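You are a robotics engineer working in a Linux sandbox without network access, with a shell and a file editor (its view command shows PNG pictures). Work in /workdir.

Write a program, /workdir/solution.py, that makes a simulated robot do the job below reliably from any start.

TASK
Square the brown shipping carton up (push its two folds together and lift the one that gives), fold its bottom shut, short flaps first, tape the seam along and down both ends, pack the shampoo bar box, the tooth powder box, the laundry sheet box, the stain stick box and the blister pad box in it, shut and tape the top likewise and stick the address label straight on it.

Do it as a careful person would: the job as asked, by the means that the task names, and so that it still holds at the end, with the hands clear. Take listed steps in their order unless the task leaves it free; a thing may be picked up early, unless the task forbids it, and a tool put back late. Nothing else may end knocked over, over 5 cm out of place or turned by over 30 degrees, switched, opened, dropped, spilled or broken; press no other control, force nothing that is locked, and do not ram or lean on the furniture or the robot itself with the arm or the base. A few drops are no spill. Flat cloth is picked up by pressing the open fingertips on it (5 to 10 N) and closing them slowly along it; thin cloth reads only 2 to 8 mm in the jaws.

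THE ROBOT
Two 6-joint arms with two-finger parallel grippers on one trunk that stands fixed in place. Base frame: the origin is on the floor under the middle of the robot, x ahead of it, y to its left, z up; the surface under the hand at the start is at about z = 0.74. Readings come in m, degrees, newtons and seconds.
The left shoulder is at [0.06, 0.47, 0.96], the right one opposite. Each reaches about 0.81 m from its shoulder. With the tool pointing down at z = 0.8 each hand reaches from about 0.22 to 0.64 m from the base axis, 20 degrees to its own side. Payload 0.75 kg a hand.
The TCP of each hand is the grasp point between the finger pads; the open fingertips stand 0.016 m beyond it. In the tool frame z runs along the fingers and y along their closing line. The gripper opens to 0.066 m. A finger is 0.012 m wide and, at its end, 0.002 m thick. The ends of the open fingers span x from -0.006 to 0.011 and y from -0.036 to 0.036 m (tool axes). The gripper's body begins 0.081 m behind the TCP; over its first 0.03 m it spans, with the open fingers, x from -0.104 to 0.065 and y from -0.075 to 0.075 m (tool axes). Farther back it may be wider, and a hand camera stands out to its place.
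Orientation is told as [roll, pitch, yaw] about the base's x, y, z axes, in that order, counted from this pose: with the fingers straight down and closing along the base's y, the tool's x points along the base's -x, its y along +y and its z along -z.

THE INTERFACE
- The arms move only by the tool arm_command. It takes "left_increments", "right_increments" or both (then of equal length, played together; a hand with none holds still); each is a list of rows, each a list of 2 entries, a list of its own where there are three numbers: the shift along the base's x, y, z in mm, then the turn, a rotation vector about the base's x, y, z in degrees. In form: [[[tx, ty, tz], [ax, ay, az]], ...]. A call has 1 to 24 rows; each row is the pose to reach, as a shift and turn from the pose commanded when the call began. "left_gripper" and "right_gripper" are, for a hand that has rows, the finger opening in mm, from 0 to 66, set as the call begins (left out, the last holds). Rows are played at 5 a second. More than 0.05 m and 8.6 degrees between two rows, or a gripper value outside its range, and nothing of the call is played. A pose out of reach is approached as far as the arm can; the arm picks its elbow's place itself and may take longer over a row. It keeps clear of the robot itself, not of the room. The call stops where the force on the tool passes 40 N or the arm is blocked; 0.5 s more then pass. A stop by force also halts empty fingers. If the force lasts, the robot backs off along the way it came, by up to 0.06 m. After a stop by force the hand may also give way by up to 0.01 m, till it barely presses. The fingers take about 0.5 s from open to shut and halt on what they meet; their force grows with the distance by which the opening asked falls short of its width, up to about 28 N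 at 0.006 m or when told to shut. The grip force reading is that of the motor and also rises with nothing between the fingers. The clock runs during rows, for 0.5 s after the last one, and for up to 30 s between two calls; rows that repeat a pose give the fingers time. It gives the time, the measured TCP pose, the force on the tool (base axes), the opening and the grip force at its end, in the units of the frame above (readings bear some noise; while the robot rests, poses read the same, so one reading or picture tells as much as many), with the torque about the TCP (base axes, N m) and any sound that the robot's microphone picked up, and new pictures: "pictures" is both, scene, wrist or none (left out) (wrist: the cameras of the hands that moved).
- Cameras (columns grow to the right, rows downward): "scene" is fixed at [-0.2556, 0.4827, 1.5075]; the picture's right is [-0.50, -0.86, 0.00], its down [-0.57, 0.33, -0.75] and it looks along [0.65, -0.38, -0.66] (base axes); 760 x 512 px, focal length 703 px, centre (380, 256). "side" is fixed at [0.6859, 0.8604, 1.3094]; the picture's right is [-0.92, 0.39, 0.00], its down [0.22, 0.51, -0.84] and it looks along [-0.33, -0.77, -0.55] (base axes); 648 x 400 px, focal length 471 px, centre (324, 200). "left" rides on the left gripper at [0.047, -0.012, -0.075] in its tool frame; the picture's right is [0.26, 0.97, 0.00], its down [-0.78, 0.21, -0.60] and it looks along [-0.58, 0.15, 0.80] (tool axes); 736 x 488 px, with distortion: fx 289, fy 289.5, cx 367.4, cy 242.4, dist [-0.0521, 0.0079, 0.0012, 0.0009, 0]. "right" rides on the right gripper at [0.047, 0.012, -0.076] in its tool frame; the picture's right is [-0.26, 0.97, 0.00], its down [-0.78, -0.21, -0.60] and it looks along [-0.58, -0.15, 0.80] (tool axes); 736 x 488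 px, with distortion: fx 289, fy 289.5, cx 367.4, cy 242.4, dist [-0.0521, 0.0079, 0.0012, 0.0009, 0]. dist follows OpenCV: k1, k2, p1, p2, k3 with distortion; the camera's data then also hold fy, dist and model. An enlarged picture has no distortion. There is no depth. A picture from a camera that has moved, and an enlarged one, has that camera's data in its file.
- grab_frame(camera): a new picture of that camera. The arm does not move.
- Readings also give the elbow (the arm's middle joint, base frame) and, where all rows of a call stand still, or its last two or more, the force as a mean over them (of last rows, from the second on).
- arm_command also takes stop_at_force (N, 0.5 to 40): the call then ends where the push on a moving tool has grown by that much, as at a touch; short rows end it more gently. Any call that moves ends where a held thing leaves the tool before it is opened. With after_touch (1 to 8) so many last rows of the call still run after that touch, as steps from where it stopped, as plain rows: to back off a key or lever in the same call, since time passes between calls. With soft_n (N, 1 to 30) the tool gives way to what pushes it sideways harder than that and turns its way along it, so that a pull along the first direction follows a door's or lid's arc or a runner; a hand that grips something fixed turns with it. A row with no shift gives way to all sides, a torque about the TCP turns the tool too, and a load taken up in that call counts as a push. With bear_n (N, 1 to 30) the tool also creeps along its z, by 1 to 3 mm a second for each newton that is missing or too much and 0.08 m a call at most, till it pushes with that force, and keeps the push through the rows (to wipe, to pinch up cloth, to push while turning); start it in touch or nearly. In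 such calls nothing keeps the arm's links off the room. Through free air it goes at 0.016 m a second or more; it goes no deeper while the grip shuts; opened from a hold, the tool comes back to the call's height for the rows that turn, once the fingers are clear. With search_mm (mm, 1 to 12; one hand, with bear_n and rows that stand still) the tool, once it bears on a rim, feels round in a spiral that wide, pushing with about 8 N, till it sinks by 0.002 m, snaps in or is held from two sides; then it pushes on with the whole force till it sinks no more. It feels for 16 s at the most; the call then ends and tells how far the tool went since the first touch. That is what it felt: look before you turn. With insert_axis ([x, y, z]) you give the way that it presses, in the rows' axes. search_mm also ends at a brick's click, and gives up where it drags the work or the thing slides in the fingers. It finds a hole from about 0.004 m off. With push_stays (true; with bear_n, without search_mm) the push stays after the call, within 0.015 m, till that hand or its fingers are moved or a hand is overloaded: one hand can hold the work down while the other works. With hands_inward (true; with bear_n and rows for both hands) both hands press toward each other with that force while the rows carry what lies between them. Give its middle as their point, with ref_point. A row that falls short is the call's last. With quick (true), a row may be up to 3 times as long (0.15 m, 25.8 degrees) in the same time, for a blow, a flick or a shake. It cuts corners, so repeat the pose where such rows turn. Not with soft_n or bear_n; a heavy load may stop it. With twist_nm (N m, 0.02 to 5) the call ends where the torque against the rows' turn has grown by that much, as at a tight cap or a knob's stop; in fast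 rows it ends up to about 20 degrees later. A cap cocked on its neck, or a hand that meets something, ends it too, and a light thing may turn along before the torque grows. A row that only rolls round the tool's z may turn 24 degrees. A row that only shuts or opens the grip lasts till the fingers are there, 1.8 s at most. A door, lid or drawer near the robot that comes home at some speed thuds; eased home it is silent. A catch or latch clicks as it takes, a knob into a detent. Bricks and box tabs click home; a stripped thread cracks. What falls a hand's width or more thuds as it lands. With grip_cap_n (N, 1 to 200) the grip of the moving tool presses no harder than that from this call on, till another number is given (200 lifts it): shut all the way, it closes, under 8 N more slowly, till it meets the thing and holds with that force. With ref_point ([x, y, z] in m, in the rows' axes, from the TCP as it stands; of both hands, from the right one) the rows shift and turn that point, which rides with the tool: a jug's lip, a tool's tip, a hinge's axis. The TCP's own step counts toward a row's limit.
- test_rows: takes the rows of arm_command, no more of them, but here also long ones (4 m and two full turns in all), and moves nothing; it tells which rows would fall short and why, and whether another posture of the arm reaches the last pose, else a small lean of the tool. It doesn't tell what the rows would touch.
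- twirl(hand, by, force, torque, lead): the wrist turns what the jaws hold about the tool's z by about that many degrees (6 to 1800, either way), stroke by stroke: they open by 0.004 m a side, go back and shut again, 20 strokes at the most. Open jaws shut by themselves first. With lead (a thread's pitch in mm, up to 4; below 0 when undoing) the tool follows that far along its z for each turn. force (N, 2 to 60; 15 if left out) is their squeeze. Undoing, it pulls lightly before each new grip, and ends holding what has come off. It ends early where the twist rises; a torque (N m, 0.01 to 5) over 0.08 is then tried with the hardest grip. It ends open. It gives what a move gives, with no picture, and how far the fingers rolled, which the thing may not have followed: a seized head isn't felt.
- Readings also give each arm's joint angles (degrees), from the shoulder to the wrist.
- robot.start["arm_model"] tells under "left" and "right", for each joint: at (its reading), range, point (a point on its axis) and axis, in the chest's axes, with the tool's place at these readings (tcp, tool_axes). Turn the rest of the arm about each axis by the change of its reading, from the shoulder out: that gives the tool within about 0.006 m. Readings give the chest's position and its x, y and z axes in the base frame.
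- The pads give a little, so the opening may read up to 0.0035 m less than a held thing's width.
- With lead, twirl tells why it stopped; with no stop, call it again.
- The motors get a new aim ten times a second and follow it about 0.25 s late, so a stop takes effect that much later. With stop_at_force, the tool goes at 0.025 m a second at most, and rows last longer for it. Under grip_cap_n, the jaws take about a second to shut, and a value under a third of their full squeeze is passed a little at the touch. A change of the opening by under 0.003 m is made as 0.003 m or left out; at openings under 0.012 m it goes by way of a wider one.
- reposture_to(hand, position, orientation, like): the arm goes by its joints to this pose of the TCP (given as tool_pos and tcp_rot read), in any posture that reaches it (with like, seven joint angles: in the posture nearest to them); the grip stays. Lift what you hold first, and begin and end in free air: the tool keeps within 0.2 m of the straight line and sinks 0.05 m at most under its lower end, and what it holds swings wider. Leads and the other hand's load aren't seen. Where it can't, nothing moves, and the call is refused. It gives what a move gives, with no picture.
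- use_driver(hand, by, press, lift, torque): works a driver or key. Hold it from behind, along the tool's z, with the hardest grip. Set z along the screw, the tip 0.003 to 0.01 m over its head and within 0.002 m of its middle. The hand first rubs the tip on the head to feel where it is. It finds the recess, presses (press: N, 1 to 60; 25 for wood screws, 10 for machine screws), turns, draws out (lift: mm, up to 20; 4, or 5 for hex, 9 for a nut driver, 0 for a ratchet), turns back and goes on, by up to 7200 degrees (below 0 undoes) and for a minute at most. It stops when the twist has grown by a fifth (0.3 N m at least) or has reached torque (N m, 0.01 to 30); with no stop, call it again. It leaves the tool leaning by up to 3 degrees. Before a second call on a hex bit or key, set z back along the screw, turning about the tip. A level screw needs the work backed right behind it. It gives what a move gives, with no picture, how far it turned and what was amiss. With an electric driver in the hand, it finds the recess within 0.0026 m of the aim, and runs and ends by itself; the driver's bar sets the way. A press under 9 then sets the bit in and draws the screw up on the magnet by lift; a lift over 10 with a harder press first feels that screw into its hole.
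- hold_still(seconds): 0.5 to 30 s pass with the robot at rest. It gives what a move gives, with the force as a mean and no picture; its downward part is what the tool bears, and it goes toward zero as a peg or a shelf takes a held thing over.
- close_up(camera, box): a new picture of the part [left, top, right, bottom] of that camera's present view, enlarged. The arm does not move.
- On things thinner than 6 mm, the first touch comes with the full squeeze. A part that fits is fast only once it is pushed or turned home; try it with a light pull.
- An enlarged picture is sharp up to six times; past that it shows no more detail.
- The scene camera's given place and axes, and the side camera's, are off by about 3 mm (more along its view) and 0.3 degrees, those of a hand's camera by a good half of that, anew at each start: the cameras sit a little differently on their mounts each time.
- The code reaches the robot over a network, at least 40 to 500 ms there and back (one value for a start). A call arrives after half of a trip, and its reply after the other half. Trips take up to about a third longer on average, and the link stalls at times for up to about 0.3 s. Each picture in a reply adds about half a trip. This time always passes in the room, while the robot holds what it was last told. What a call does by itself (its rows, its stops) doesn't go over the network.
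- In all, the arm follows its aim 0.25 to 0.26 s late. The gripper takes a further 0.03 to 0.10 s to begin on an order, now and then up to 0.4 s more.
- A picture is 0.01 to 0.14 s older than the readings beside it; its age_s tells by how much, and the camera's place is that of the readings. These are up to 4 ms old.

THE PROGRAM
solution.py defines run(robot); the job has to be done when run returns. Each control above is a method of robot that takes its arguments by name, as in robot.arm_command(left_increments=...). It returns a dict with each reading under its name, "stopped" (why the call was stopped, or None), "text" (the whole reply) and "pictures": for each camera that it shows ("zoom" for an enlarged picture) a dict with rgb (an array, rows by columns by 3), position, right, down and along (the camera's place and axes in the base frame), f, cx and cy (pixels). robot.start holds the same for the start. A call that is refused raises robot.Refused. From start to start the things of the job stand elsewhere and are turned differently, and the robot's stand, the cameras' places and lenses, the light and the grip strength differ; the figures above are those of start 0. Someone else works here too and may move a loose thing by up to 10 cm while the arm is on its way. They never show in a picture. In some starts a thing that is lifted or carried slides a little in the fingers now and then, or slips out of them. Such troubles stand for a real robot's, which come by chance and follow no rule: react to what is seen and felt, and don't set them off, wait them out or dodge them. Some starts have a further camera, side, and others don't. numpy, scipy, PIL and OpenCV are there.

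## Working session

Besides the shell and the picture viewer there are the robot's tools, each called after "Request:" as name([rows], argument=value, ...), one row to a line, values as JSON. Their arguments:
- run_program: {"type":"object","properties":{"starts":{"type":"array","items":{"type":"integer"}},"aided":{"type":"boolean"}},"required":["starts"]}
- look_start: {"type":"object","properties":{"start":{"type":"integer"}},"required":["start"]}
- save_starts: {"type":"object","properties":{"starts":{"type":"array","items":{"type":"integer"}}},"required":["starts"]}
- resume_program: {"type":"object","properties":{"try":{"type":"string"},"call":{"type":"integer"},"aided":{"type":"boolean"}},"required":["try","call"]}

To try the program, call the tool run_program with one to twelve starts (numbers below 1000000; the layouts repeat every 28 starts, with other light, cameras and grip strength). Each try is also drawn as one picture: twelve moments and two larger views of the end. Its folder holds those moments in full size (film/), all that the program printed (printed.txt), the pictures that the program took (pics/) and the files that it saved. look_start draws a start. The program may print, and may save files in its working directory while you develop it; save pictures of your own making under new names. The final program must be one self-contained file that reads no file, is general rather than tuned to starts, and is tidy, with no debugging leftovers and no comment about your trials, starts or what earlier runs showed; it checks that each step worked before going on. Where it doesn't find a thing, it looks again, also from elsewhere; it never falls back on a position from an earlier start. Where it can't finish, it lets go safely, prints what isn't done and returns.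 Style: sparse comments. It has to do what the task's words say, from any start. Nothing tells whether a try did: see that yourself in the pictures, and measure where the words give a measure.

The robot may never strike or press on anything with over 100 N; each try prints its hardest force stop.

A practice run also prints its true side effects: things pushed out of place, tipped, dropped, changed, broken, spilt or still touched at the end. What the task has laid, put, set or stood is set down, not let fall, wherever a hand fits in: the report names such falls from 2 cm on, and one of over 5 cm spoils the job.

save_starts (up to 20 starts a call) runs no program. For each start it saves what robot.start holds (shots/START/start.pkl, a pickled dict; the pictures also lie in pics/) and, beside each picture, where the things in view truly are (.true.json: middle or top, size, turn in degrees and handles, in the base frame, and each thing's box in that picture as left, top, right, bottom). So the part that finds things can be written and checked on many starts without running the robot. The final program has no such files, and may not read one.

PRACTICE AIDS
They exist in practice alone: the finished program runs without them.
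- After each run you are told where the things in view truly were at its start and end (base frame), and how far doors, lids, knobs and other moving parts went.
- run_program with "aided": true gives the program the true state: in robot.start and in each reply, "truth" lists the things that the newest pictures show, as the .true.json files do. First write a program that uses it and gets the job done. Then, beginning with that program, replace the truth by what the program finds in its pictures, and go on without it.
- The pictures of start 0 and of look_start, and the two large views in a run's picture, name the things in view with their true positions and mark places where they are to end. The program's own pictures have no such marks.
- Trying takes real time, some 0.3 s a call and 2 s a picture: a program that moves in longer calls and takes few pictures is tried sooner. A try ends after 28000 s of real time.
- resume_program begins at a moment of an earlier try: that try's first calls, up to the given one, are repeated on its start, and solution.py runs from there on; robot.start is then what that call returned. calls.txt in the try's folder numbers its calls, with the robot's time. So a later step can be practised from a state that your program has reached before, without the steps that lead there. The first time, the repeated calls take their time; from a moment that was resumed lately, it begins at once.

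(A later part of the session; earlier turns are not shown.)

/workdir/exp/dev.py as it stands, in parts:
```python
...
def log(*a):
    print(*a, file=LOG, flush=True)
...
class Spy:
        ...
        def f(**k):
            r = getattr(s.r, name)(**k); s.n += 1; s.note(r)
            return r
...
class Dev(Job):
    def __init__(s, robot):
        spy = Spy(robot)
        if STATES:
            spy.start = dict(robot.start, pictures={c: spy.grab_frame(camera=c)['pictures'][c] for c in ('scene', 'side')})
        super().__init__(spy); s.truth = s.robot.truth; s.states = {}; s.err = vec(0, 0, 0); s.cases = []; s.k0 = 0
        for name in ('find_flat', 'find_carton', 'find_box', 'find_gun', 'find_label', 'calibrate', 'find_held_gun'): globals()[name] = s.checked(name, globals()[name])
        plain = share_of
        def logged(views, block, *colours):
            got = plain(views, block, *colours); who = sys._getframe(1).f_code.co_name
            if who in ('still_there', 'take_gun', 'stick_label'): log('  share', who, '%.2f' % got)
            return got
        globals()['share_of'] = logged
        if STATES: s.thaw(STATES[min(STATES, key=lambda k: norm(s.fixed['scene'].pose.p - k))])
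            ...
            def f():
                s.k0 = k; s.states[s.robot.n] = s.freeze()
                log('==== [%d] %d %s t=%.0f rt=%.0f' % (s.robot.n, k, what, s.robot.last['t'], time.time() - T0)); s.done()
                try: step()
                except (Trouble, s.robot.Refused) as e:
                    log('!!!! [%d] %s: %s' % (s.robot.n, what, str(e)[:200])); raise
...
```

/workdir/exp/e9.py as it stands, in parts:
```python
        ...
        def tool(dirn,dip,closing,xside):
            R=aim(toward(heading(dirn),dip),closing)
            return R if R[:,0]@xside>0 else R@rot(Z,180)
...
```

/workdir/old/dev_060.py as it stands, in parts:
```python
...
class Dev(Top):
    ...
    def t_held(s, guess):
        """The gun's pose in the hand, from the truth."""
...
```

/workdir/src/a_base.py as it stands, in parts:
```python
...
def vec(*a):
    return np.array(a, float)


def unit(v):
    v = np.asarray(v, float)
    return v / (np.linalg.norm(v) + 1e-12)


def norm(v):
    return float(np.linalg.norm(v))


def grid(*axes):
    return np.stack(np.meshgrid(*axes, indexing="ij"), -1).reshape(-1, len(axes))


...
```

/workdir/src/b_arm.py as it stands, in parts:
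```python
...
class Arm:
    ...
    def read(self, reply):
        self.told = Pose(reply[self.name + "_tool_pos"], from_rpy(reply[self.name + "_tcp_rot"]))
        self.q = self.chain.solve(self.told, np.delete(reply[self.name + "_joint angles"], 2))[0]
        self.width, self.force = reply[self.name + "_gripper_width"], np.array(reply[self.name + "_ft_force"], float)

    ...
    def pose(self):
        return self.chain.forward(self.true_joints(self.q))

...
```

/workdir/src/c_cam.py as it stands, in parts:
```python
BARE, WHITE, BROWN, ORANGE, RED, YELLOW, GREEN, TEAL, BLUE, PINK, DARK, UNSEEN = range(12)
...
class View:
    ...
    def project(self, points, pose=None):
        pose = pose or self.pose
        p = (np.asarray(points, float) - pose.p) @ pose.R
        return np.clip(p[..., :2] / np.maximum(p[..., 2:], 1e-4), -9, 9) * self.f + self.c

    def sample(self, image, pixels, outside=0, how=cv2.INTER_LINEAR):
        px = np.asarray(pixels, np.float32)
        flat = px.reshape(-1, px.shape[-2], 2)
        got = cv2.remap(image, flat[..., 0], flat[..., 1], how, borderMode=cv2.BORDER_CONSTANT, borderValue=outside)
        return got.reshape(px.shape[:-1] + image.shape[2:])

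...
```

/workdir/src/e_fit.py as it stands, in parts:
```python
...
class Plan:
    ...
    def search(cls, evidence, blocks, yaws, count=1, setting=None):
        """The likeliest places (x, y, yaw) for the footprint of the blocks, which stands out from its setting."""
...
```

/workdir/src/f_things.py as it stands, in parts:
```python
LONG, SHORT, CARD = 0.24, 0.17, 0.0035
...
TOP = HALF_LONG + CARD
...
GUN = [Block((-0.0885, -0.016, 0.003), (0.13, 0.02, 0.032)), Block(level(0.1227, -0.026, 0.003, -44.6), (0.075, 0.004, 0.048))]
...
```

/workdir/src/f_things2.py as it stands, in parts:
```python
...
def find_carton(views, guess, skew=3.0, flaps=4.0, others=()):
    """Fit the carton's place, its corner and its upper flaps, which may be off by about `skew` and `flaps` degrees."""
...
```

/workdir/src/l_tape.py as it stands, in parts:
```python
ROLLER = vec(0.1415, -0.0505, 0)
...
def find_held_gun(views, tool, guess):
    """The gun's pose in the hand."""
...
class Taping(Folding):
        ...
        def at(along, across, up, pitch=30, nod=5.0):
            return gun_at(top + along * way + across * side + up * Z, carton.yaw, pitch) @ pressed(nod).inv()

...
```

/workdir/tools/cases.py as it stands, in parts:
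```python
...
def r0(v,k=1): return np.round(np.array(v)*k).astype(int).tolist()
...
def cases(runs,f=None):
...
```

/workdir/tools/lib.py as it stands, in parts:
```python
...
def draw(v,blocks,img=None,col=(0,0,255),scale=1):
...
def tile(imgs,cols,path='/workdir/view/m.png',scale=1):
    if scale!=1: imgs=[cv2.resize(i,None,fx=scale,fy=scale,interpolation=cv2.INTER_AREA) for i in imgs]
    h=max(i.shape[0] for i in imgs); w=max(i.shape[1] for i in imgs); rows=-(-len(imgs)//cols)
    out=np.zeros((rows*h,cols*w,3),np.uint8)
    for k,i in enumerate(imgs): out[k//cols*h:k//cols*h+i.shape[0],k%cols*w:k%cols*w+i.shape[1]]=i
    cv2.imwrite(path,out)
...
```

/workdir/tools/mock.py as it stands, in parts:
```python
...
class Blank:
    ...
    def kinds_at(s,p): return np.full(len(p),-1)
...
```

View /workdir/view/m.png

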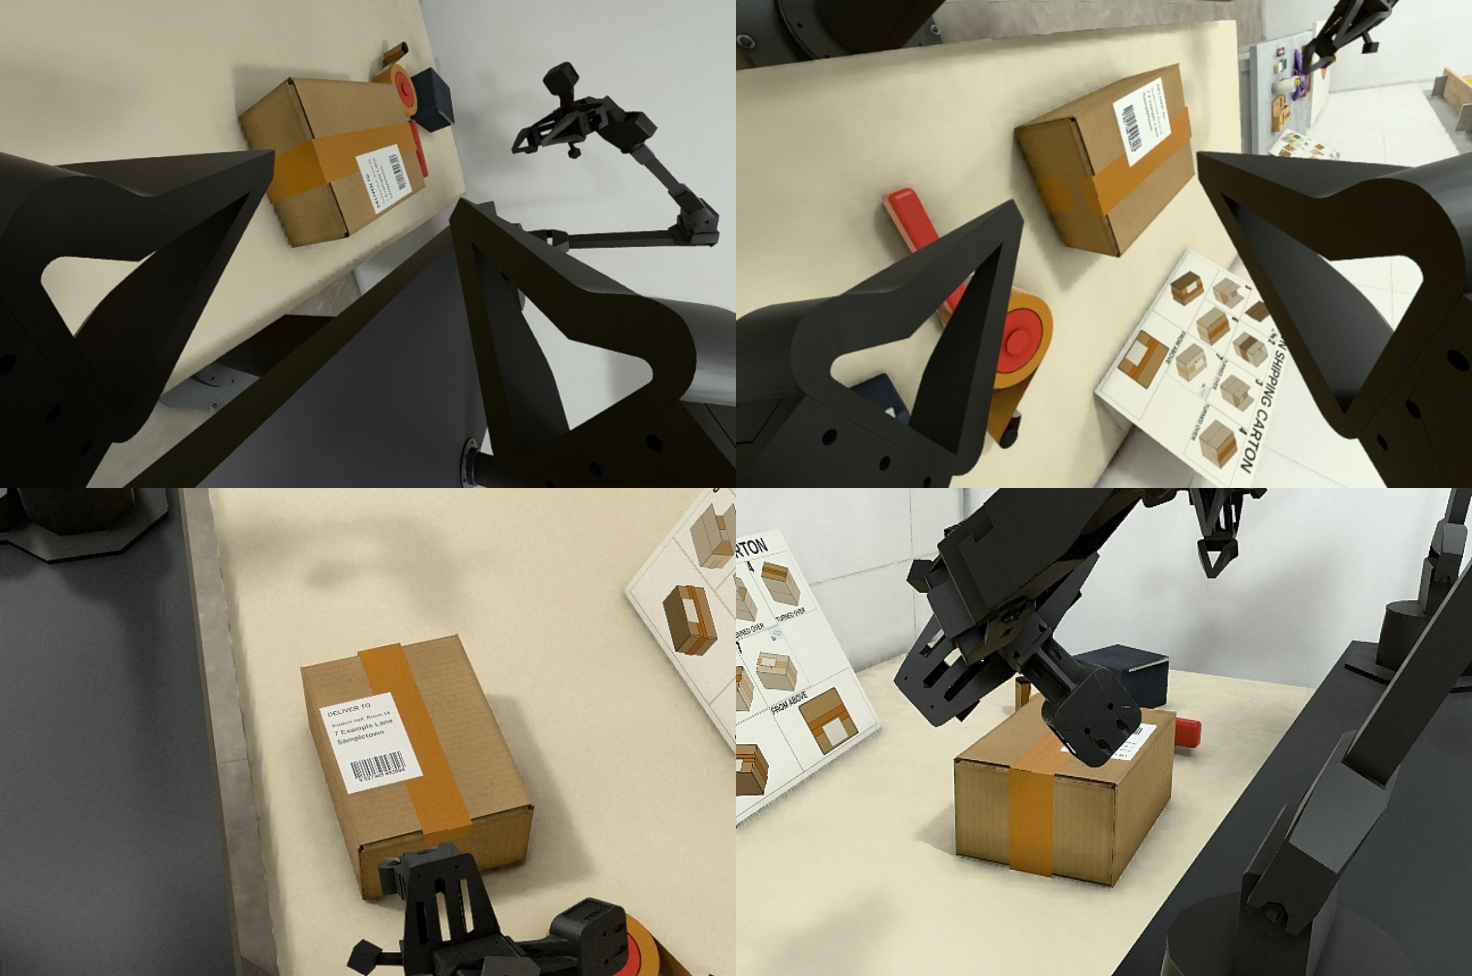

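```bash
cd /workdir; cat > tools/tape.py <<'E'
import re,glob,sys
"""tape.py RUN FIRST LAST [only-wall]: roller positions of the draw_tape lines FIRST..LAST"""
for d in sorted(glob.glob('/workdir/runs/%03d_start*'%int(sys.argv[1]))):
    step=None; out=''; on=False; zs=[]
    for l in open(d+'/log.txt'):
        if l.startswith('===='): step=l.split()[2]
        m=re.search(r'draw_tape:(\d+).*held=\[.*?\]/(\S+) roller=\[(.*?)\](.*)',l)
        if m:
            k=int(m.group(1))
            if not on: on=True; out='%s s%s'%(d.split('start')[1],step); zs=[]
            if int(sys.argv[2])<=k<=int(sys.argv[3]):
                out+=' %s%s'%('/'.join(m.group(3).split()),'R' if 'rip' in m.group(4) else 'S' if 'snap' in m.group(4) else ''); zs.append(int(m.group(3).split()[2]))
        if l.startswith('NOTE tape'):
            if len(sys.argv)<5 or min(zs)<-25: print(out[:260])
            on=False
E
python tools/tape.py 65 24 31 w; echo; python tools/tape.py 65 17 22 | awk 'NF>13' 
```

```text
31 s8 136/-4/-10 133/-1/-11R 133/-4/-34R 132/-2/-53R
36 s8 145/-3/-16 133/-8/-15R 133/-5/-31 134/-5/-40R 134/-7/-52 133/-6/-60 134/1/-45 133/-8/-55R
36 s10 139/-2/-7 134/-4/-10R 136/-7/-35R 135/-6/-55R
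36 s21 138/0/-7 133/-3/-8R 133/1/-34R 133/-3/-55R
39 s21 138/7/-5 134/5/-5R 133/4/-30R 133/5/-50R
39 s23 139/1/-9 135/-2/-12R 135/0/-37R 136/0/-59R
40 s8 142/0/-10 135/-2/-7R 135/-3/-28 134/-3/-39R 134/-5/-52 134/-3/-60 134/2/-52 134/-11/-61R
40 s21 144/2/-10 139/3/-10 140/3/-14R 140/-1/-36 141/1/-46R 140/1/-57 139/1/-67R
42 s10 137/12/-6 135/10/-6R 135/5/-36 135/3/-46 135/6/-35 135/-6/-44R 135/-2/-60 135/0/-70 135/6/-56 134/-7/-62
43 s8 134/-3/-11 132/-4/-11R 132/-6/-37R 133/-6/-59R
46 s8 138/10/-5 130/10/0R 132/9/-22R 132/8/-44 132/9/-51R

31 s21 1/-4/9R 0/-4/10 15/-7/11 17/-7/10 10/5/9 15/-11/10 35/-5/10R 55/-5/11R 75/-5/11R 95/-5/11 95/-6/11R 120/-7/9R
36 s8 1/4/9R 1/3/10 19/1/11R 39/2/11R 59/0/10R 79/1/11R 98/1/10 99/2/10R 146/-4/-18 147/-3/-24 139/8/-25 143/-18/-28
51 s23 -7/1/10R -7/2/10 12/0/9 33/0/11R 53/1/11R 73/1/10 73/2/10 66/13/10 70/-8/9 92/0/11 93/0/9R 113/0/9 112/2/10R
```

```bash
cd /workdir; cat tools/cases.py | head -60; cat tools/raw.py; grep -ho "heard: .*" runs/065_*/log.txt | sort | uniq -c
```

```text
"""Replays finder calls of runs: cases(RUNS) yields dicts with views, a, k, want."""
exec(open('/workdir/tools/lib.py').read())
def r0(v,k=1): return np.round(np.array(v)*k).astype(int).tolist()
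def back(v):
    if isinstance(v,tuple) and v and v[0] in('Pose','Block','Carton'):
        o=object.__new__(globals()[v[0]]); vars(o).update({k:back(x) for k,x in v[1].items()}); return o
    if isinstance(v,dict): return {k:back(x) for k,x in v.items()}
    return [back(x) for x in v] if isinstance(v,list) else v
def cases(runs,f=None):
    for r in runs:
        for d in sorted(glob.glob('/workdir/runs/%03d_start%s'%((r,'*') if isinstance(r,int) else r))):
            if not os.path.exists(d+'/cases.pkl'): continue
            calls=[int(l.split()[0]) for l in open(d+'/calls.txt') if 'grab' in l or 'close' in l]
            pics=[p for p in sorted(glob.glob(d+'/pics/*.png'),key=lambda p:int(os.path.basename(p).split('_')[0])) if '/000_' not in p]
            where=dict(zip(calls[::-1],pics[::-1])); cache={}
            for i,c in enumerate(pickle.load(open(d+'/cases.pkl','rb'))):
                if f and c['f']!=f: continue
                def views(c=c,where=where,cache=cache):
                    out=[]
                    for m in c['views']:
                        key=m['n'],tuple(np.round(m['table'])),m['slack']
                        if key not in cache:
                            if len(cache)>20: cache.clear()
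                            v=load(where[m['n']]); vars(v).update({k:back(x) if k in('pose','mount') else x for k,x in m.items()}); v.path=where[m['n']]; cache[key]=v
                        out.append(cache[key])
                    return out
                want=back(c['want'])
                if want is not None and c['f'] not in('find_held_gun','calibrate'):
                    if isinstance(want,Pose): want=want.moved(c['err'])
                    else: want.pose=want.pose.moved(c['err'])
                yield dict(c,views=views,a=back(c['a']),k=back(c['k']),want=want,tag='%s#%d s%d'%(d.split('/')[-1].replace('_start','/'),i,c['step']))
P=lambda o:getattr(o,'pose',o)
def judge(c,got):
    w=c['want']
    if w is None: return 'notruth' if not got else 'notruth found %s'%r0(P(got).p,1000),0
    if not got: return 'NONE',99
    d,t=P(got).p-P(w).p,wrap(P(got).yaw-P(w).yaw,180 if c['f']=='find_box' else 360)
    return '%s/%.0f'%(r0(d,1000),t),max(1000*norm(d),1.5*abs(t))
def show(c,got,blocks,cols=3,scale=0.6,kinds=False,crop=None,path='/workdir/view/m.png'):
    imgs=[]
    for v in c['views']():
        for img in [v.rgb[...,::-1].copy()]+([PAL[v.kinds]] if kinds else []):
            if c['want'] is not None: draw(v,blocks(c['want']),img,(0,255,0))
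            if got: draw(v,blocks(got),img,(255,0,255))
            if crop:
                p=P(c['want'] or got).p; px=v.project(p); h=int(crop*v.f[0]/max(v.depth(p),0.05))+5
                if v.depth(p)<0 or (px<0).any() or (px>v.size).any(): continue
                img=cv2.resize(cv2.getRectSubPix(img,(2*h,2*h),tuple(map(float,px))),(300,300),interpolation=cv2.INTER_CUBIC)
            imgs.append(img)
    tile(imgs,cols,path,1 if crop else scale)
if __name__=='__main__':
    f=sys.argv[1]; errs=[]; t0=time.time()
    for c in cases([int(r) if r.isdigit() else (int(r.split('/')[0]),r.split('/')[1]) for r in sys.argv[2:]],f):
        got=globals()[f](c['views'](),*c['a'],**c['k']); s,e=judge(c,got)
        if c['want'] is not None: errs.append(e)
        if e>float(os.environ.get('E',7)): print(c['tag'],c['k'].get('name') or (c['a'][0] if f=='find_box' else ''),len(c['views']()),s)
    print(f,len(errs),'median %.1f'%np.median(errs),'p90 %.1f'%np.percentile(errs,90),'%.0fs'%(time.time()-t0))
__name__='x'
exec(open('/workdir/tools/cases.py').read())
def back2(v):
    if isinstance(v,tuple):
        if v[0]=='arr': return np.array(v[1])
        o=object.__new__(globals()[v[0]]); vars(o).update(back2(v[1])); return o
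    if isinstance(v,dict): return {k:back2(x) for k,x in v.items()}
    return [back2(x) for x in v] if isinstance(v,list) else v
def raw_views(d,a,b):
    """calibrated views of calls a+1..b"""
    st=pickle.load(open(d+'/states.pkl','rb')); ks=sorted(st); s=back2(st[ks[-1]])
    calls=[int(l.split()[0]) for l in open(d+'/calls.txt') if 'grab' in l or 'close' in l]
    pics=[p for p in sorted(glob.glob(d+'/pics/*.png'),key=lambda p:int(os.path.basename(p).split('_')[0])) if '/000_' not in p]
    S=start(0); out=[]
    for n,p in zip(calls,pics):
        if a<n<=b:
            v=load(p)
            if v.name=='zoom': v.name='scene' if v.told.p[0]<0.1 and norm(v.told.p-s['cam'])<0.01 else 'side'
            v.table=s['own']['tables'][v.name]; v.slack=2
            if v.name in HANDS:
                arm=Arm(v.name,S); mount=arm.told.inv()@View(S['pictures'][v.name],v.name).told
                arm.offset=s['arms'][v.name]['offset']; arm.q=arm.chain.solve(v.told@mount.inv())[0]; arm.width=0.066
                v.pose,v.hidden=arm.pose@mount,[arm.pose@q for q in arm.in_sight()]
            v.pose=v.pose@s['own']['mounts'][v.name]; out.append(v)
    return out
    318 heard: rip
      1 heard: rip snap rip
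     40 heard: snap
      1 heard: snap rip
```

```bash
cd /workdir; cat > tools/strip.py <<'E'
"""strip.py RUN STEPS [STARTS]: the unfolded seam after the steps"""
import sys; A=sys.argv[1:]
__name__='x'; exec(open('/workdir/tools/cases.py').read())
def unfold(views,C,each=False):
    ys=np.arange(-0.05,0.05,0.001); W=LONG/2+CARD
    faces=[(grid([-W],np.arange(-TOP,TOP,0.001),ys)[:,[0,2,1]],-X),(grid(np.arange(-W,W,0.001),ys,[TOP]),Z),(grid([W],np.arange(TOP,-TOP,-0.001),ys)[:,[0,2,1]],X)]
    out=[]
    for pts,n in faces:
        P_=(C.pose@pts).reshape(-1,len(ys),3); mid=P_.mean((0,1)); n=C.pose.R@n
        def worth(v):
            d=v.pose.p-mid; return (unit(d)@n)*v.f[0]/norm(d)*np.mean(v.kinds_at(P_)<DARK)**2
        v=max(views,key=worth); out.append(v.sample(v.rgb,v.project(P_))); out.append(np.full((2,len(ys),3),255,np.uint8))
    return np.vstack(out).transpose(1,0,2)[...,::-1].copy()
if __name__=='x':
    rows=[]; steps=list(map(int,A[1].split(',')))
    for s in (A[2:] or ['*']):
        last={}
        for c in cases([(int(A[0]),s)],'find_carton'):
            if c['step'] in steps: last[c['tag'].split('#')[0],c['step']]=c
        for (tag,step),c in last.items():
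            V=c['views'](); C=find_carton(V,*c['a'],**c['k']) or c['want']
            im=unfold(V,C); cv2.putText(im,'%s s%d'%(tag[4:],step),(2,12),0,0.45,(255,255,255),1)
            for k in range(-6,7): cv2.line(im,(111+123+20*k,96),(111+123+20*k,100),(255,255,255))
            for k in range(1,6):
                for x in (109-20*k,360+20*k): cv2.line(im,(x,96),(x,100),(255,255,255))
            rows.append(np.pad(im,((0,3),(0,6),(0,0))))
    tile(rows,len(steps) if len(steps)<4 else 4)
E
python tools/strip.py 65 8,10,21 31 36 39 40 42 43 46 48
```

```text
(no output)
```

View /workdir/view/m.png

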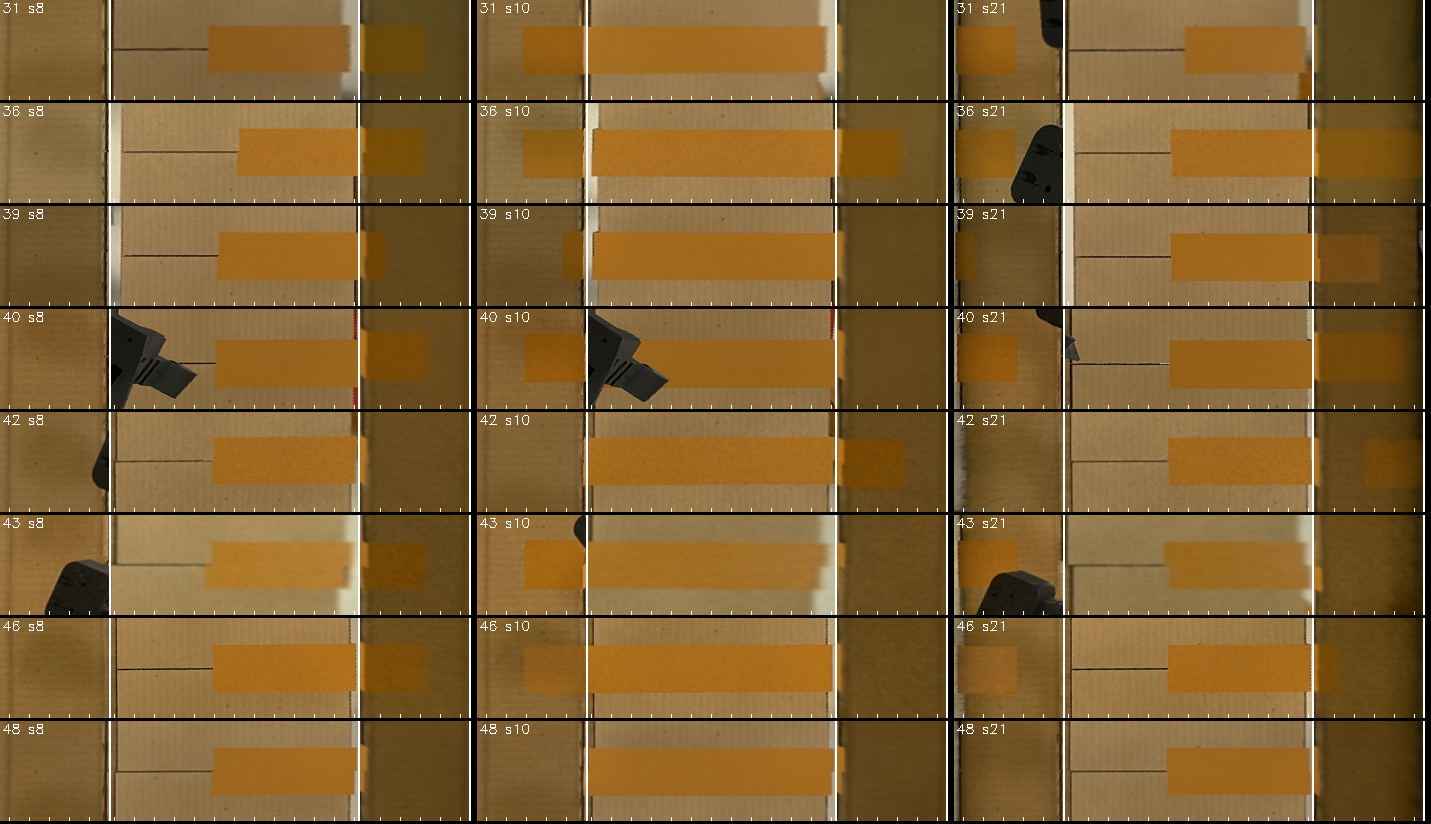

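```bash
cd /workdir; cat > tools/d_wall.py <<'E'
import re,glob,sys,numpy as np
np.set_printoptions(precision=1,suppress=True,linewidth=200)
rows=[]
for d in sorted(glob.glob('/workdir/runs/%03d_start*'%int(sys.argv[1]))):
    cur=None
    for l in open(d+'/log.txt'):
        if l.startswith('===='): step=l.split()[2]; cur=None; see=None
        m=re.search(r'see held .*/(-?\d+)/(-?\d+) true .*/(-?\d+)/(-?\d+) roller err \[(.*)\]',l)
        if m and see is None: see=[int(x) for x in m.group(5).split(',')]+[int(m.group(2)),int(m.group(4))]
        m=re.search(r'draw_tape:(\d+).* d=\[(.*?)\] r=\[(.*?)\] F=\[(.*?)\].*held=\[.*?\]/(-?\d+)/(-?\d+) roller=\[(.*?)\](.*)',l)
        if m:
            k=int(m.group(1)); f=lambda i:np.array(m.group(i).split(),float)
            cur=cur or {}; cur.setdefault(k,[]).append((f(2),f(3),f(4),int(m.group(6)),f(7)))
        if l.startswith('NOTE tape') and see:
            top=[c for c in cur[22]]; free=(cur.get(15) or cur[14])[-1]
            lag=np.median([c[0][2] for c in top]); tilt=np.median([c[1][0] for c in top])
            w=cur[24][0]
            rows.append([int(d.split('start')[1]),int(step),*see,free[4][2]-free[0][2],lag,tilt,np.median([c[2][2] for c in top]),np.median([c[3] for c in top]),np.median([c[4][2] for c in top]),w[4][2],w[0][2],w[4][0],w[4][1]])
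R=np.array(rows); print('start step  seeerr(3) nodseen nodtrue  free lag tilt Fz nod topz wallz walllag wallx wally')
print(R[np.argsort(R[:,13])])
for cols in([8],[9],[8,9],[4],[7],[5]):
    A=np.c_[R[:,cols],np.ones(len(R))]; y=R[:,13]-R[:,12]+10; c=np.linalg.lstsq(A,y,rcond=None)[0]; print(cols,c,np.std(A@c-y),np.std(y))
E
python tools/d_wall.py 65
```

```text
start step  seeerr(3) nodseen nodtrue  free lag tilt Fz nod topz wallz walllag wallx wally
[[ 36.    8.   -3.    5.   -4.    1.    1.   26.    1.5   0.6   1.5   4.   10.  -16.   -2.6 145.   -3. ]
 [ 43.    8.  -28.   11.   -5.    1.    0.   24.2   4.    1.3   2.5   4.   10.  -11.   -0.7 134.   -3. ]
 [ 40.   21.    0.    4.   -1.    0.    1.   25.4   2.    1.1  -1.    4.   10.  -10.   -0.  144.    2. ]
 [ 31.    8.  -22.    2.  -15.   -2.    1.   24.3   2.7   0.9   2.    5.   10.  -10.   -0.9 136.   -4. ]
 [ 46.   21.   -6.    4.   -2.    1.    1.   27.9   4.2   0.7   0.    4.   10.  -10.    1.  140.    2. ]
 [ 40.    8.    1.    3.   -2.    0.    1.   26.4   0.2   0.7   1.5   5.   10.  -10.   -1.  142.    0. ]
 [ 39.   23.  -12.    0.  -10.   -1.    1.   24.8   3.3   1.4   1.    4.   11.   -9.    0.9 139.    1. ]
 [ 40.   23.    0.    6.   -1.    1.    1.   26.5   2.7   1.3  -1.    4.   11.   -9.    0.9 144.    4. ]
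 [ 40.   10.    2.    3.   -2.    0.    1.   27.    2.7   1.    1.    4.   10.   -7.    1.3 142.    2. ]
 [ 42.   10.   -6.    1.   -4.    0.    0.   28.6   2.2   0.4   1.    3.   10.   -6.    0.2 137.   12. ]
 [ 39.   21.   -3.   -3.   -8.   -1.    1.   32.6   1.4   1.    0.    2.   10.   -5.   -2.1 138.    7. ]
 [ 46.    8.   -8.    0.   -5.    0.    1.   29.3   3.2   0.7   2.    3.5  11.   -5.   -0.5 138.   10. ]
 [ 42.   23.   -4.   -6.   -9.   -2.    0.   34.8   1.    0.5  -1.    2.   10.   -3.   -1.5 137.    1. ]
 [ 36.   23.   -1.   -5.   -5.   -1.    1.   33.4   2.7   1.4   0.    2.   10.   -3.   -0.1 135.   -1. ]
 [ 39.    8.    6.   -8.   -7.   -1.    1.   33.1   1.3   1.4   1.5   2.   10.   -2.   -1.4 133.    0. ]
 [ 46.   10.   -9.    1.   -5.    0.    1.   31.5   1.7   1.    2.    3.   10.   -2.    1.  137.   11. ]
 [ 50.   21.   -1.   -4.   -7.   -2.    0.   33.5   1.3   0.4  -1.    2.5  10.   -2.   -0.5 136.    0. ]
 [ 39.   10.    3.   -6.   -6.   -1.    1.   31.9   1.5   1.    1.    3.   11.   -1.   -0.7 134.    1. ]
 [ 48.   21.    2.   -6.   -8.   -2.    0.   32.7   0.7   0.3  -1.5   2.    9.   -1.    0.3 134.   -2. ]
 [ 42.   21.   -4.   -3.   -7.   -1.    0.   32.8   4.    0.2  -0.5   2.   10.   -1.    1.7 137.    4. ]
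 [ 48.   23.    1.   -7.   -9.   -2.    1.   32.7  -0.2  -0.1  -1.    3.   10.   -1.    0.5 134.   -1. ]
 [ 43.   21.    4.   -7.   -9.   -2.    1.   35.4   1.2   1.2   0.    1.5   9.    0.   -1.3 135.   -4. ]
 [ 50.   10.   -2.   -6.   -8.   -2.    0.   34.5   1.2   0.5   1.    2.   10.    0.   -0.9 135.    3. ]
 [ 46.   23.   -2.   -3.   -6.   -1.    1.   30.4   2.3   0.9   0.    3.   10.    1.    2.1 135.    0. ]
 [ 51.    8.   -2.   -7.   -9.   -2.    0.   34.4   0.9   0.    0.5   2.    9.    1.   -1.7 132.    4. ]
 [ 51.   21.    1.   -7.   -7.   -2.    0.   32.6   1.4   0.   -1.5   2.   11.    1.    2.3 133.    3. ]
 [ 43.   23.    3.   -9.  -12.   -2.    1.   35.7   1.9   1.    0.    2.   10.    2.   -0.3 136.   -2. ]
 [ 51.   23.   -1.   -7.   -9.   -2.    0.   33.    0.9   0.2  -1.    3.   10.    2.    2.5 134.    7. ]
 [ 50.   23.   -3.   -6.   -8.   -2.    0.   36.    1.3   0.5  -1.    2.   10.    2.    1.1 135.    0. ]
 [ 43.   10.    5.   -6.  -10.   -2.    1.   36.2   1.2   0.7   2.    2.   10.    2.   -0.4 135.   -1. ]
 [ 42.    8.   -1.   -6.   -9.   -1.    1.   22.2   3.    0.5   0.    2.   10.    2.    0.8 134.    2. ]
 [ 48.   10.    1.   -9.  -11.   -4.    0.   34.5  -0.4  -0.1   1.    1.    9.    3.   -1.9 133.    2. ]
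 [ 48.    8.    0.   -9.  -10.   -4.   -1.   37.8   0.5   0.   -0.5   1.   11.    3.   -1.6 131.   -1. ]
 [ 51.   10.   -1.   -8.   -8.   -3.    0.   35.   -0.6   0.3   0.    2.   10.    3.    0.6 132.    2. ]
 [ 50.    8.   -3.   -9.  -10.   -3.    1.   34.8   1.6   0.5   1.    2.   10.    4.   -0.5 132.    4. ]
 [ 31.   23.   -6.   -5.   -9.   -1.    1.   33.9   1.9   0.7   0.    2.   11.    4.    1.4 133.    8. ]
 [ 31.   10.    1.  -11.   -9.   -3.    1.   34.7   1.6   0.8   0.    2.   10.    5.    0.3 131.    2. ]
 [ 31.   21.    4.   -6.   -9.   -1.    1.   35.6   1.9   0.8  -1.5   2.   10.5   5.    2.3 136.   -2. ]]
[8] [-2.1  1.4] 4.7678348032047815 5.337971566354892
[9] [-5.6  1.5] 4.769829779932268 5.337971566354892
[8, 9] [-1.4 -3.7  2.6] 4.570663322057055 5.337971566354892
[4] [-1.  -9.4] 4.383335210471495 5.337971566354892
[7] [  1.  -34.4] 3.3476970276591 5.337971566354892
[5] [-3.2 -6.4] 3.452132849986284 5.337971566354892
```

```bash
cd /workdir; cat > tools/t_held.py <<'E'
import sys; A=sys.argv[1:]
__name__='x'; exec(open('/workdir/tools/cases.py').read())
CS=[c for c in cases([int(a) for a in A],'find_held_gun') if c['want'] is not None]
tell=lambda H:'%s/%.0f/%.1f'%(r0(H.p,1000),np.degrees(np.arctan2(-H.R[0,0],H.R[2,0])),np.degrees(np.arcsin(H.R[1,0])))
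def test(f,noside=False,verbose=12):
    E=[]
    for c in CS:
        V=[v for v in c['views']() if not(noside and v.name=='side')]; tool,guess=c['a'][:2]
        got=f(V,tool,guess); w=c['want']
        e=1000*w.R.T@(got@ROLLER-w@ROLLER) if got else vec(99,99,99)
        E.append(e)
        if np.abs(e).max()>verbose: print(c['tag'],tell(guess),got and tell(got),tell(w),r0(e))
    E=np.array(E); ok=E[:,0]<99; print(len(E),'none',np.sum(~ok),'mean',E[ok].mean(0),'sd',E[ok].std(0),'max',np.abs(E[ok]).max(0))
if __name__=='x' and not os.environ.get('Q'):
    test(find_held_gun); test(find_held_gun,True)
E
python tools/t_held.py 65
```

```text
065/31#46 s8 [-10, 19, 85]/6/0.0 [-25, 16, 91]/13/-2.0 [-25, 19, 80]/19/1.1 [5, -11, -24]
065/31#47 s8 [-25, 19, 80]/19/1.1 [-17, 12, 87]/13/-3.0 [-22, 13, 85]/16/-0.5 [-3, -7, -14]
065/31#52 s10 [-10, 19, 85]/6/0.0 [-25, 14, 79]/20/-2.9 [-25, 18, 79]/19/0.9 [-4, -13, 1]
065/36#44 s10 [-10, 19, 85]/6/0.0 None [-33, 19, 75]/27/1.2 [99, 99, 99]
065/36#78 s21 [-10, 19, 85]/6/0.0 None [-35, 19, 74]/28/1.1 [99, 99, 99]
065/39#72 s23 [-10, 19, 85]/6/0.0 [-27, 17, 88]/21/-0.8 [-30, 21, 83]/24/0.9 [1, -8, -13]
065/40#60 s10 [-25, 21, 77]/21/0.1 [-29, 20, 72]/24/-0.4 [-31, 12, 78]/21/-3.7 [-5, 16, 13]
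065/40#101 s23 [-30, 21, 78]/22/0.7 None [-37, 12, 72]/24/-3.8 [99, 99, 99]
065/43#32 s8 [-10, 19, 85]/6/0.0 [-15, 20, 96]/13/1.5 [-18, 20, 90]/24/0.5 [3, 2, -31]
065/43#90 s23 [-10, 19, 85]/6/0.0 [-32, 14, 83]/26/-1.9 [-28, 21, 81]/26/1.2 [0, -15, 2]
065/46#59 s21 [-18, 20, 90]/15/1.0 [-7, 14, 97]/8/-2.6 [-5, 14, 95]/5/-0.3 [-1, -5, 12]
065/46#65 s23 [-19, 16, 89]/14/-0.8 [-10, 14, 94]/9/-2.4 [-8, 14, 93]/6/-0.3 [-1, -5, 13]
065/48#32 s8 [-10, 19, 85]/6/0.0 [-12, 13, 93]/5/-3.9 [-8, 18, 92]/7/-0.6 [-2, -13, -1]
065/48#33 s8 [-12, 13, 93]/5/-3.9 [1, 13, 99]/3/-2.1 [8, 15, 94]/-5/0.3 [1, -8, 31]
065/48#38 s10 [-10, 19, 85]/6/0.0 [-14, 13, 92]/6/-3.6 [-9, 19, 90]/8/0.0 [-1, -14, 1]
065/48#39 s10 [-14, 13, 92]/6/-3.6 [-1, 13, 97]/4/-1.7 [5, 15, 94]/-2/0.2 [0, -7, 24]
065/48#80 s21 [-10, 14, 92]/8/-2.0 [-1, 14, 95]/4/-1.3 [4, 16, 93]/-1/0.6 [0, -7, 22]
065/48#86 s23 [-9, 14, 92]/7/-1.8 [2, 12, 99]/3/-2.1 [7, 15, 94]/-4/-0.1 [2, -8, 26]
065/50#32 s8 [-10, 19, 85]/6/0.0 [-15, 15, 88]/12/-2.7 [-16, 19, 86]/13/1.1 [-2, -13, -4]
065/50#33 s8 [-15, 15, 88]/12/-2.7 [-4, 15, 93]/7/-1.4 [-1, 14, 92]/3/0.6 [-1, -4, 16]
065/50#82 s23 [-15, 15, 88]/13/-2.4 [-3, 15, 93]/7/-0.9 [0, 14, 92]/3/0.3 [-1, -1, 16]
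80 none 3 mean [ 0.24 -6.49  0.04] sd [2.26 4.84 9.57] max [ 6.5  16.14 30.72]
065/31#46 s8 [-10, 19, 85]/6/0.0 [-25, 15, 80]/22/-3.3 [-25, 19, 80]/19/1.1 [-5, -15, 10]
065/31#47 s8 [-25, 19, 80]/19/1.1 [-17, 13, 91]/12/-3.2 [-22, 13, 85]/16/-0.5 [1, -6, -17]
065/31#52 s10 [-10, 19, 85]/6/0.0 [-26, 15, 80]/23/-3.0 [-25, 18, 79]/19/0.9 [-3, -13, 12]
065/31#86 s21 [-10, 19, 85]/6/0.0 [-27, 15, 84]/22/-2.1 [-26, 19, 79]/19/1.2 [2, -12, 5]
065/31#92 s23 [-10, 19, 85]/6/0.0 [-30, 16, 84]/23/-2.2 [-26, 19, 80]/18/0.9 [2, -11, 14]
065/36#38 s8 [-10, 19, 85]/6/0.0 [-28, 15, 77]/24/-2.8 [-32, 19, 76]/24/1.3 [-5, -14, -6]
065/36#44 s10 [-10, 19, 85]/6/0.0 None [-33, 19, 75]/27/1.2 [99, 99, 99]
065/36#84 s23 [-10, 19, 85]/6/0.0 [-33, 15, 77]/27/-2.6 [-35, 19, 74]/27/1.1 [-2, -13, -2]
065/39#65 s21 [-10, 19, 85]/6/0.0 [-29, 16, 85]/22/-2.3 [-30, 20, 81]/23/0.6 [0, -12, -6]
065/40#53 s8 [-10, 19, 85]/6/0.0 [-27, 14, 76]/24/-4.5 [-27, 18, 74]/20/1.0 [-4, -17, 10]
065/40#59 s10 [-10, 19, 85]/6/0.0 [-26, 16, 75]/25/-3.2 [-26, 19, 71]/20/1.0 [-1, -13, 12]
065/40#93 s21 [-10, 19, 85]/6/0.0 None [-28, 18, 74]/20/0.9 [99, 99, 99]
065/40#94 s21 [-27, 21, 79]/21/0.5 [-30, 21, 72]/22/0.4 [-31, 14, 78]/21/-1.9 [-4, 13, 6]
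065/40#101 s23 [-30, 21, 78]/22/0.7 [-36, 18, 67]/29/-2.2 [-37, 12, 72]/24/-3.8 [-5, 9, 17]
065/42#39 s8 [-10, 19, 85]/6/0.0 [-11, 14, 92]/11/-2.3 [-12, 20, 90]/11/0.6 [-1, -13, -4]
065/42#40 s8 [-14, 14, 92]/10/-1.4 [0, 15, 96]/5/-1.1 [2, 18, 94]/1/0.3 [1, -7, 13]
065/43#32 s8 [-10, 19, 85]/6/0.0 None [-18, 20, 90]/24/0.5 [99, 99, 99]
065/43#90 s23 [-10, 19, 85]/6/0.0 [-34, 14, 84]/26/-2.2 [-28, 21, 81]/26/1.2 [1, -15, 6]
065/46#24 s10 [-10, 19, 85]/6/0.0 [-17, 23, 88]/14/2.4 [-21, 19, 85]/16/1.1 [2, 7, -12]
065/46#59 s21 [-18, 20, 90]/15/1.0 [-7, 14, 96]/8/-2.7 [-5, 14, 95]/5/-0.3 [-2, -5, 13]
065/46#65 s23 [-19, 16, 89]/14/-0.8 [-10, 14, 94]/9/-2.3 [-8, 14, 93]/6/-0.3 [-1, -5, 13]
065/48#32 s8 [-10, 19, 85]/6/0.0 [-12, 13, 92]/6/-3.9 [-8, 18, 92]/7/-0.6 [-2, -13, 2]
065/48#33 s8 [-12, 13, 93]/5/-3.9 [-3, 14, 97]/3/-1.6 [8, 15, 94]/-5/0.3 [-1, -6, 28]
065/48#39 s10 [-14, 13, 92]/6/-3.6 [-2, 14, 97]/4/-2.0 [5, 15, 94]/-2/0.2 [0, -7, 25]
065/48#80 s21 [-10, 14, 92]/8/-2.0 [-1, 14, 96]/5/-2.3 [4, 16, 93]/-1/0.6 [0, -9, 22]
065/48#85 s23 [-10, 19, 85]/6/0.0 [-10, 13, 93]/7/-2.3 [-8, 19, 91]/7/0.5 [0, -13, 2]
065/48#86 s23 [-9, 14, 92]/7/-1.8 [-2, 14, 96]/4/-1.9 [7, 15, 94]/-4/-0.1 [-1, -6, 25]
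065/50#32 s8 [-10, 19, 85]/6/0.0 [-17, 14, 87]/11/-3.4 [-16, 19, 86]/13/1.1 [-4, -16, -3]
065/50#33 s8 [-15, 15, 88]/12/-2.7 [-4, 15, 92]/8/-2.7 [-1, 14, 92]/3/0.6 [-4, -7, 17]
065/50#41 s10 [-15, 14, 89]/12/-2.3 [-4, 15, 92]/8/-2.8 [0, 14, 93]/2/0.5 [-4, -7, 19]
065/50#75 s21 [-16, 15, 89]/12/-1.9 [-4, 14, 94]/8/-2.3 [0, 14, 94]/2/0.4 [-3, -7, 18]
065/50#82 s23 [-15, 15, 88]/13/-2.4 [-4, 15, 92]/8/-2.7 [0, 14, 92]/3/0.3 [-3, -6, 17]
065/51#25 s8 [-10, 19, 85]/6/0.0 [-8, 14, 92]/6/-3.4 [-8, 20, 90]/7/-0.3 [-2, -14, -5]
065/51#26 s8 [-8, 14, 92]/7/-2.5 [14, 15, 91]/-7/-2.2 [6, 19, 90]/-4/0.5 [-2, -10, -17]
065/51#31 s10 [-10, 19, 85]/6/0.0 [-8, 14, 91]/6/-3.7 [-8, 20, 91]/8/-0.4 [-2, -15, -3]
065/51#69 s21 [-10, 19, 85]/6/0.0 [-7, 14, 91]/6/-3.2 [-8, 20, 90]/6/-0.4 [-1, -13, 0]
065/51#70 s21 [-8, 14, 90]/6/-2.3 None [5, 19, 92]/-4/0.4 [99, 99, 99]
065/51#76 s23 [-10, 19, 85]/6/0.0 [-8, 15, 89]/6/-3.0 [-9, 21, 87]/6/0.2 [-1, -14, -2]
80 none 4 mean [-1.11 -8.37  2.78] sd [2.62 5.54 9.44] max [ 8.45 17.48 28.45]
```

```bash
cd /workdir; cat > /tmp/v.py <<'E'
import os,sys; os.environ['Q']='1'; want=sys.argv[1:]; sys.argv=['','65']
exec(open('/workdir/tools/t_held.py').read())
imgs=[]
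for c in CS:
    if c['tag'].split()[0][4:] in want:
        V=c['views'](); tool,guess=c['a'][:2]; got=find_held_gun(V,tool,guess)
        v=V[-1]
        for img in (v.rgb[...,::-1].copy(),PAL[v.kinds]):
            draw(v,[b.at(tool@c['want']) for b in GUN[:3]],img,(0,255,0))
            if got: draw(v,[b.at(tool@got) for b in GUN[:3]],img,(255,0,255))
            imgs.append(cv2.resize(img[60:420,150:600],(450,360)))
        for v in V[:2]:
            img=v.rgb[...,::-1].copy(); draw(v,[b.at(tool@c['want']) for b in GUN[:3]],img,(0,255,0))
            if got: draw(v,[b.at(tool@got) for b in GUN[:3]],img,(255,0,255))
            imgs.append(cv2.resize(img,(450,360)))
tile(imgs,4,scale=0.9)
E
python /tmp/v.py 31#46 48#33 36#44
```

```text
(no output)
```

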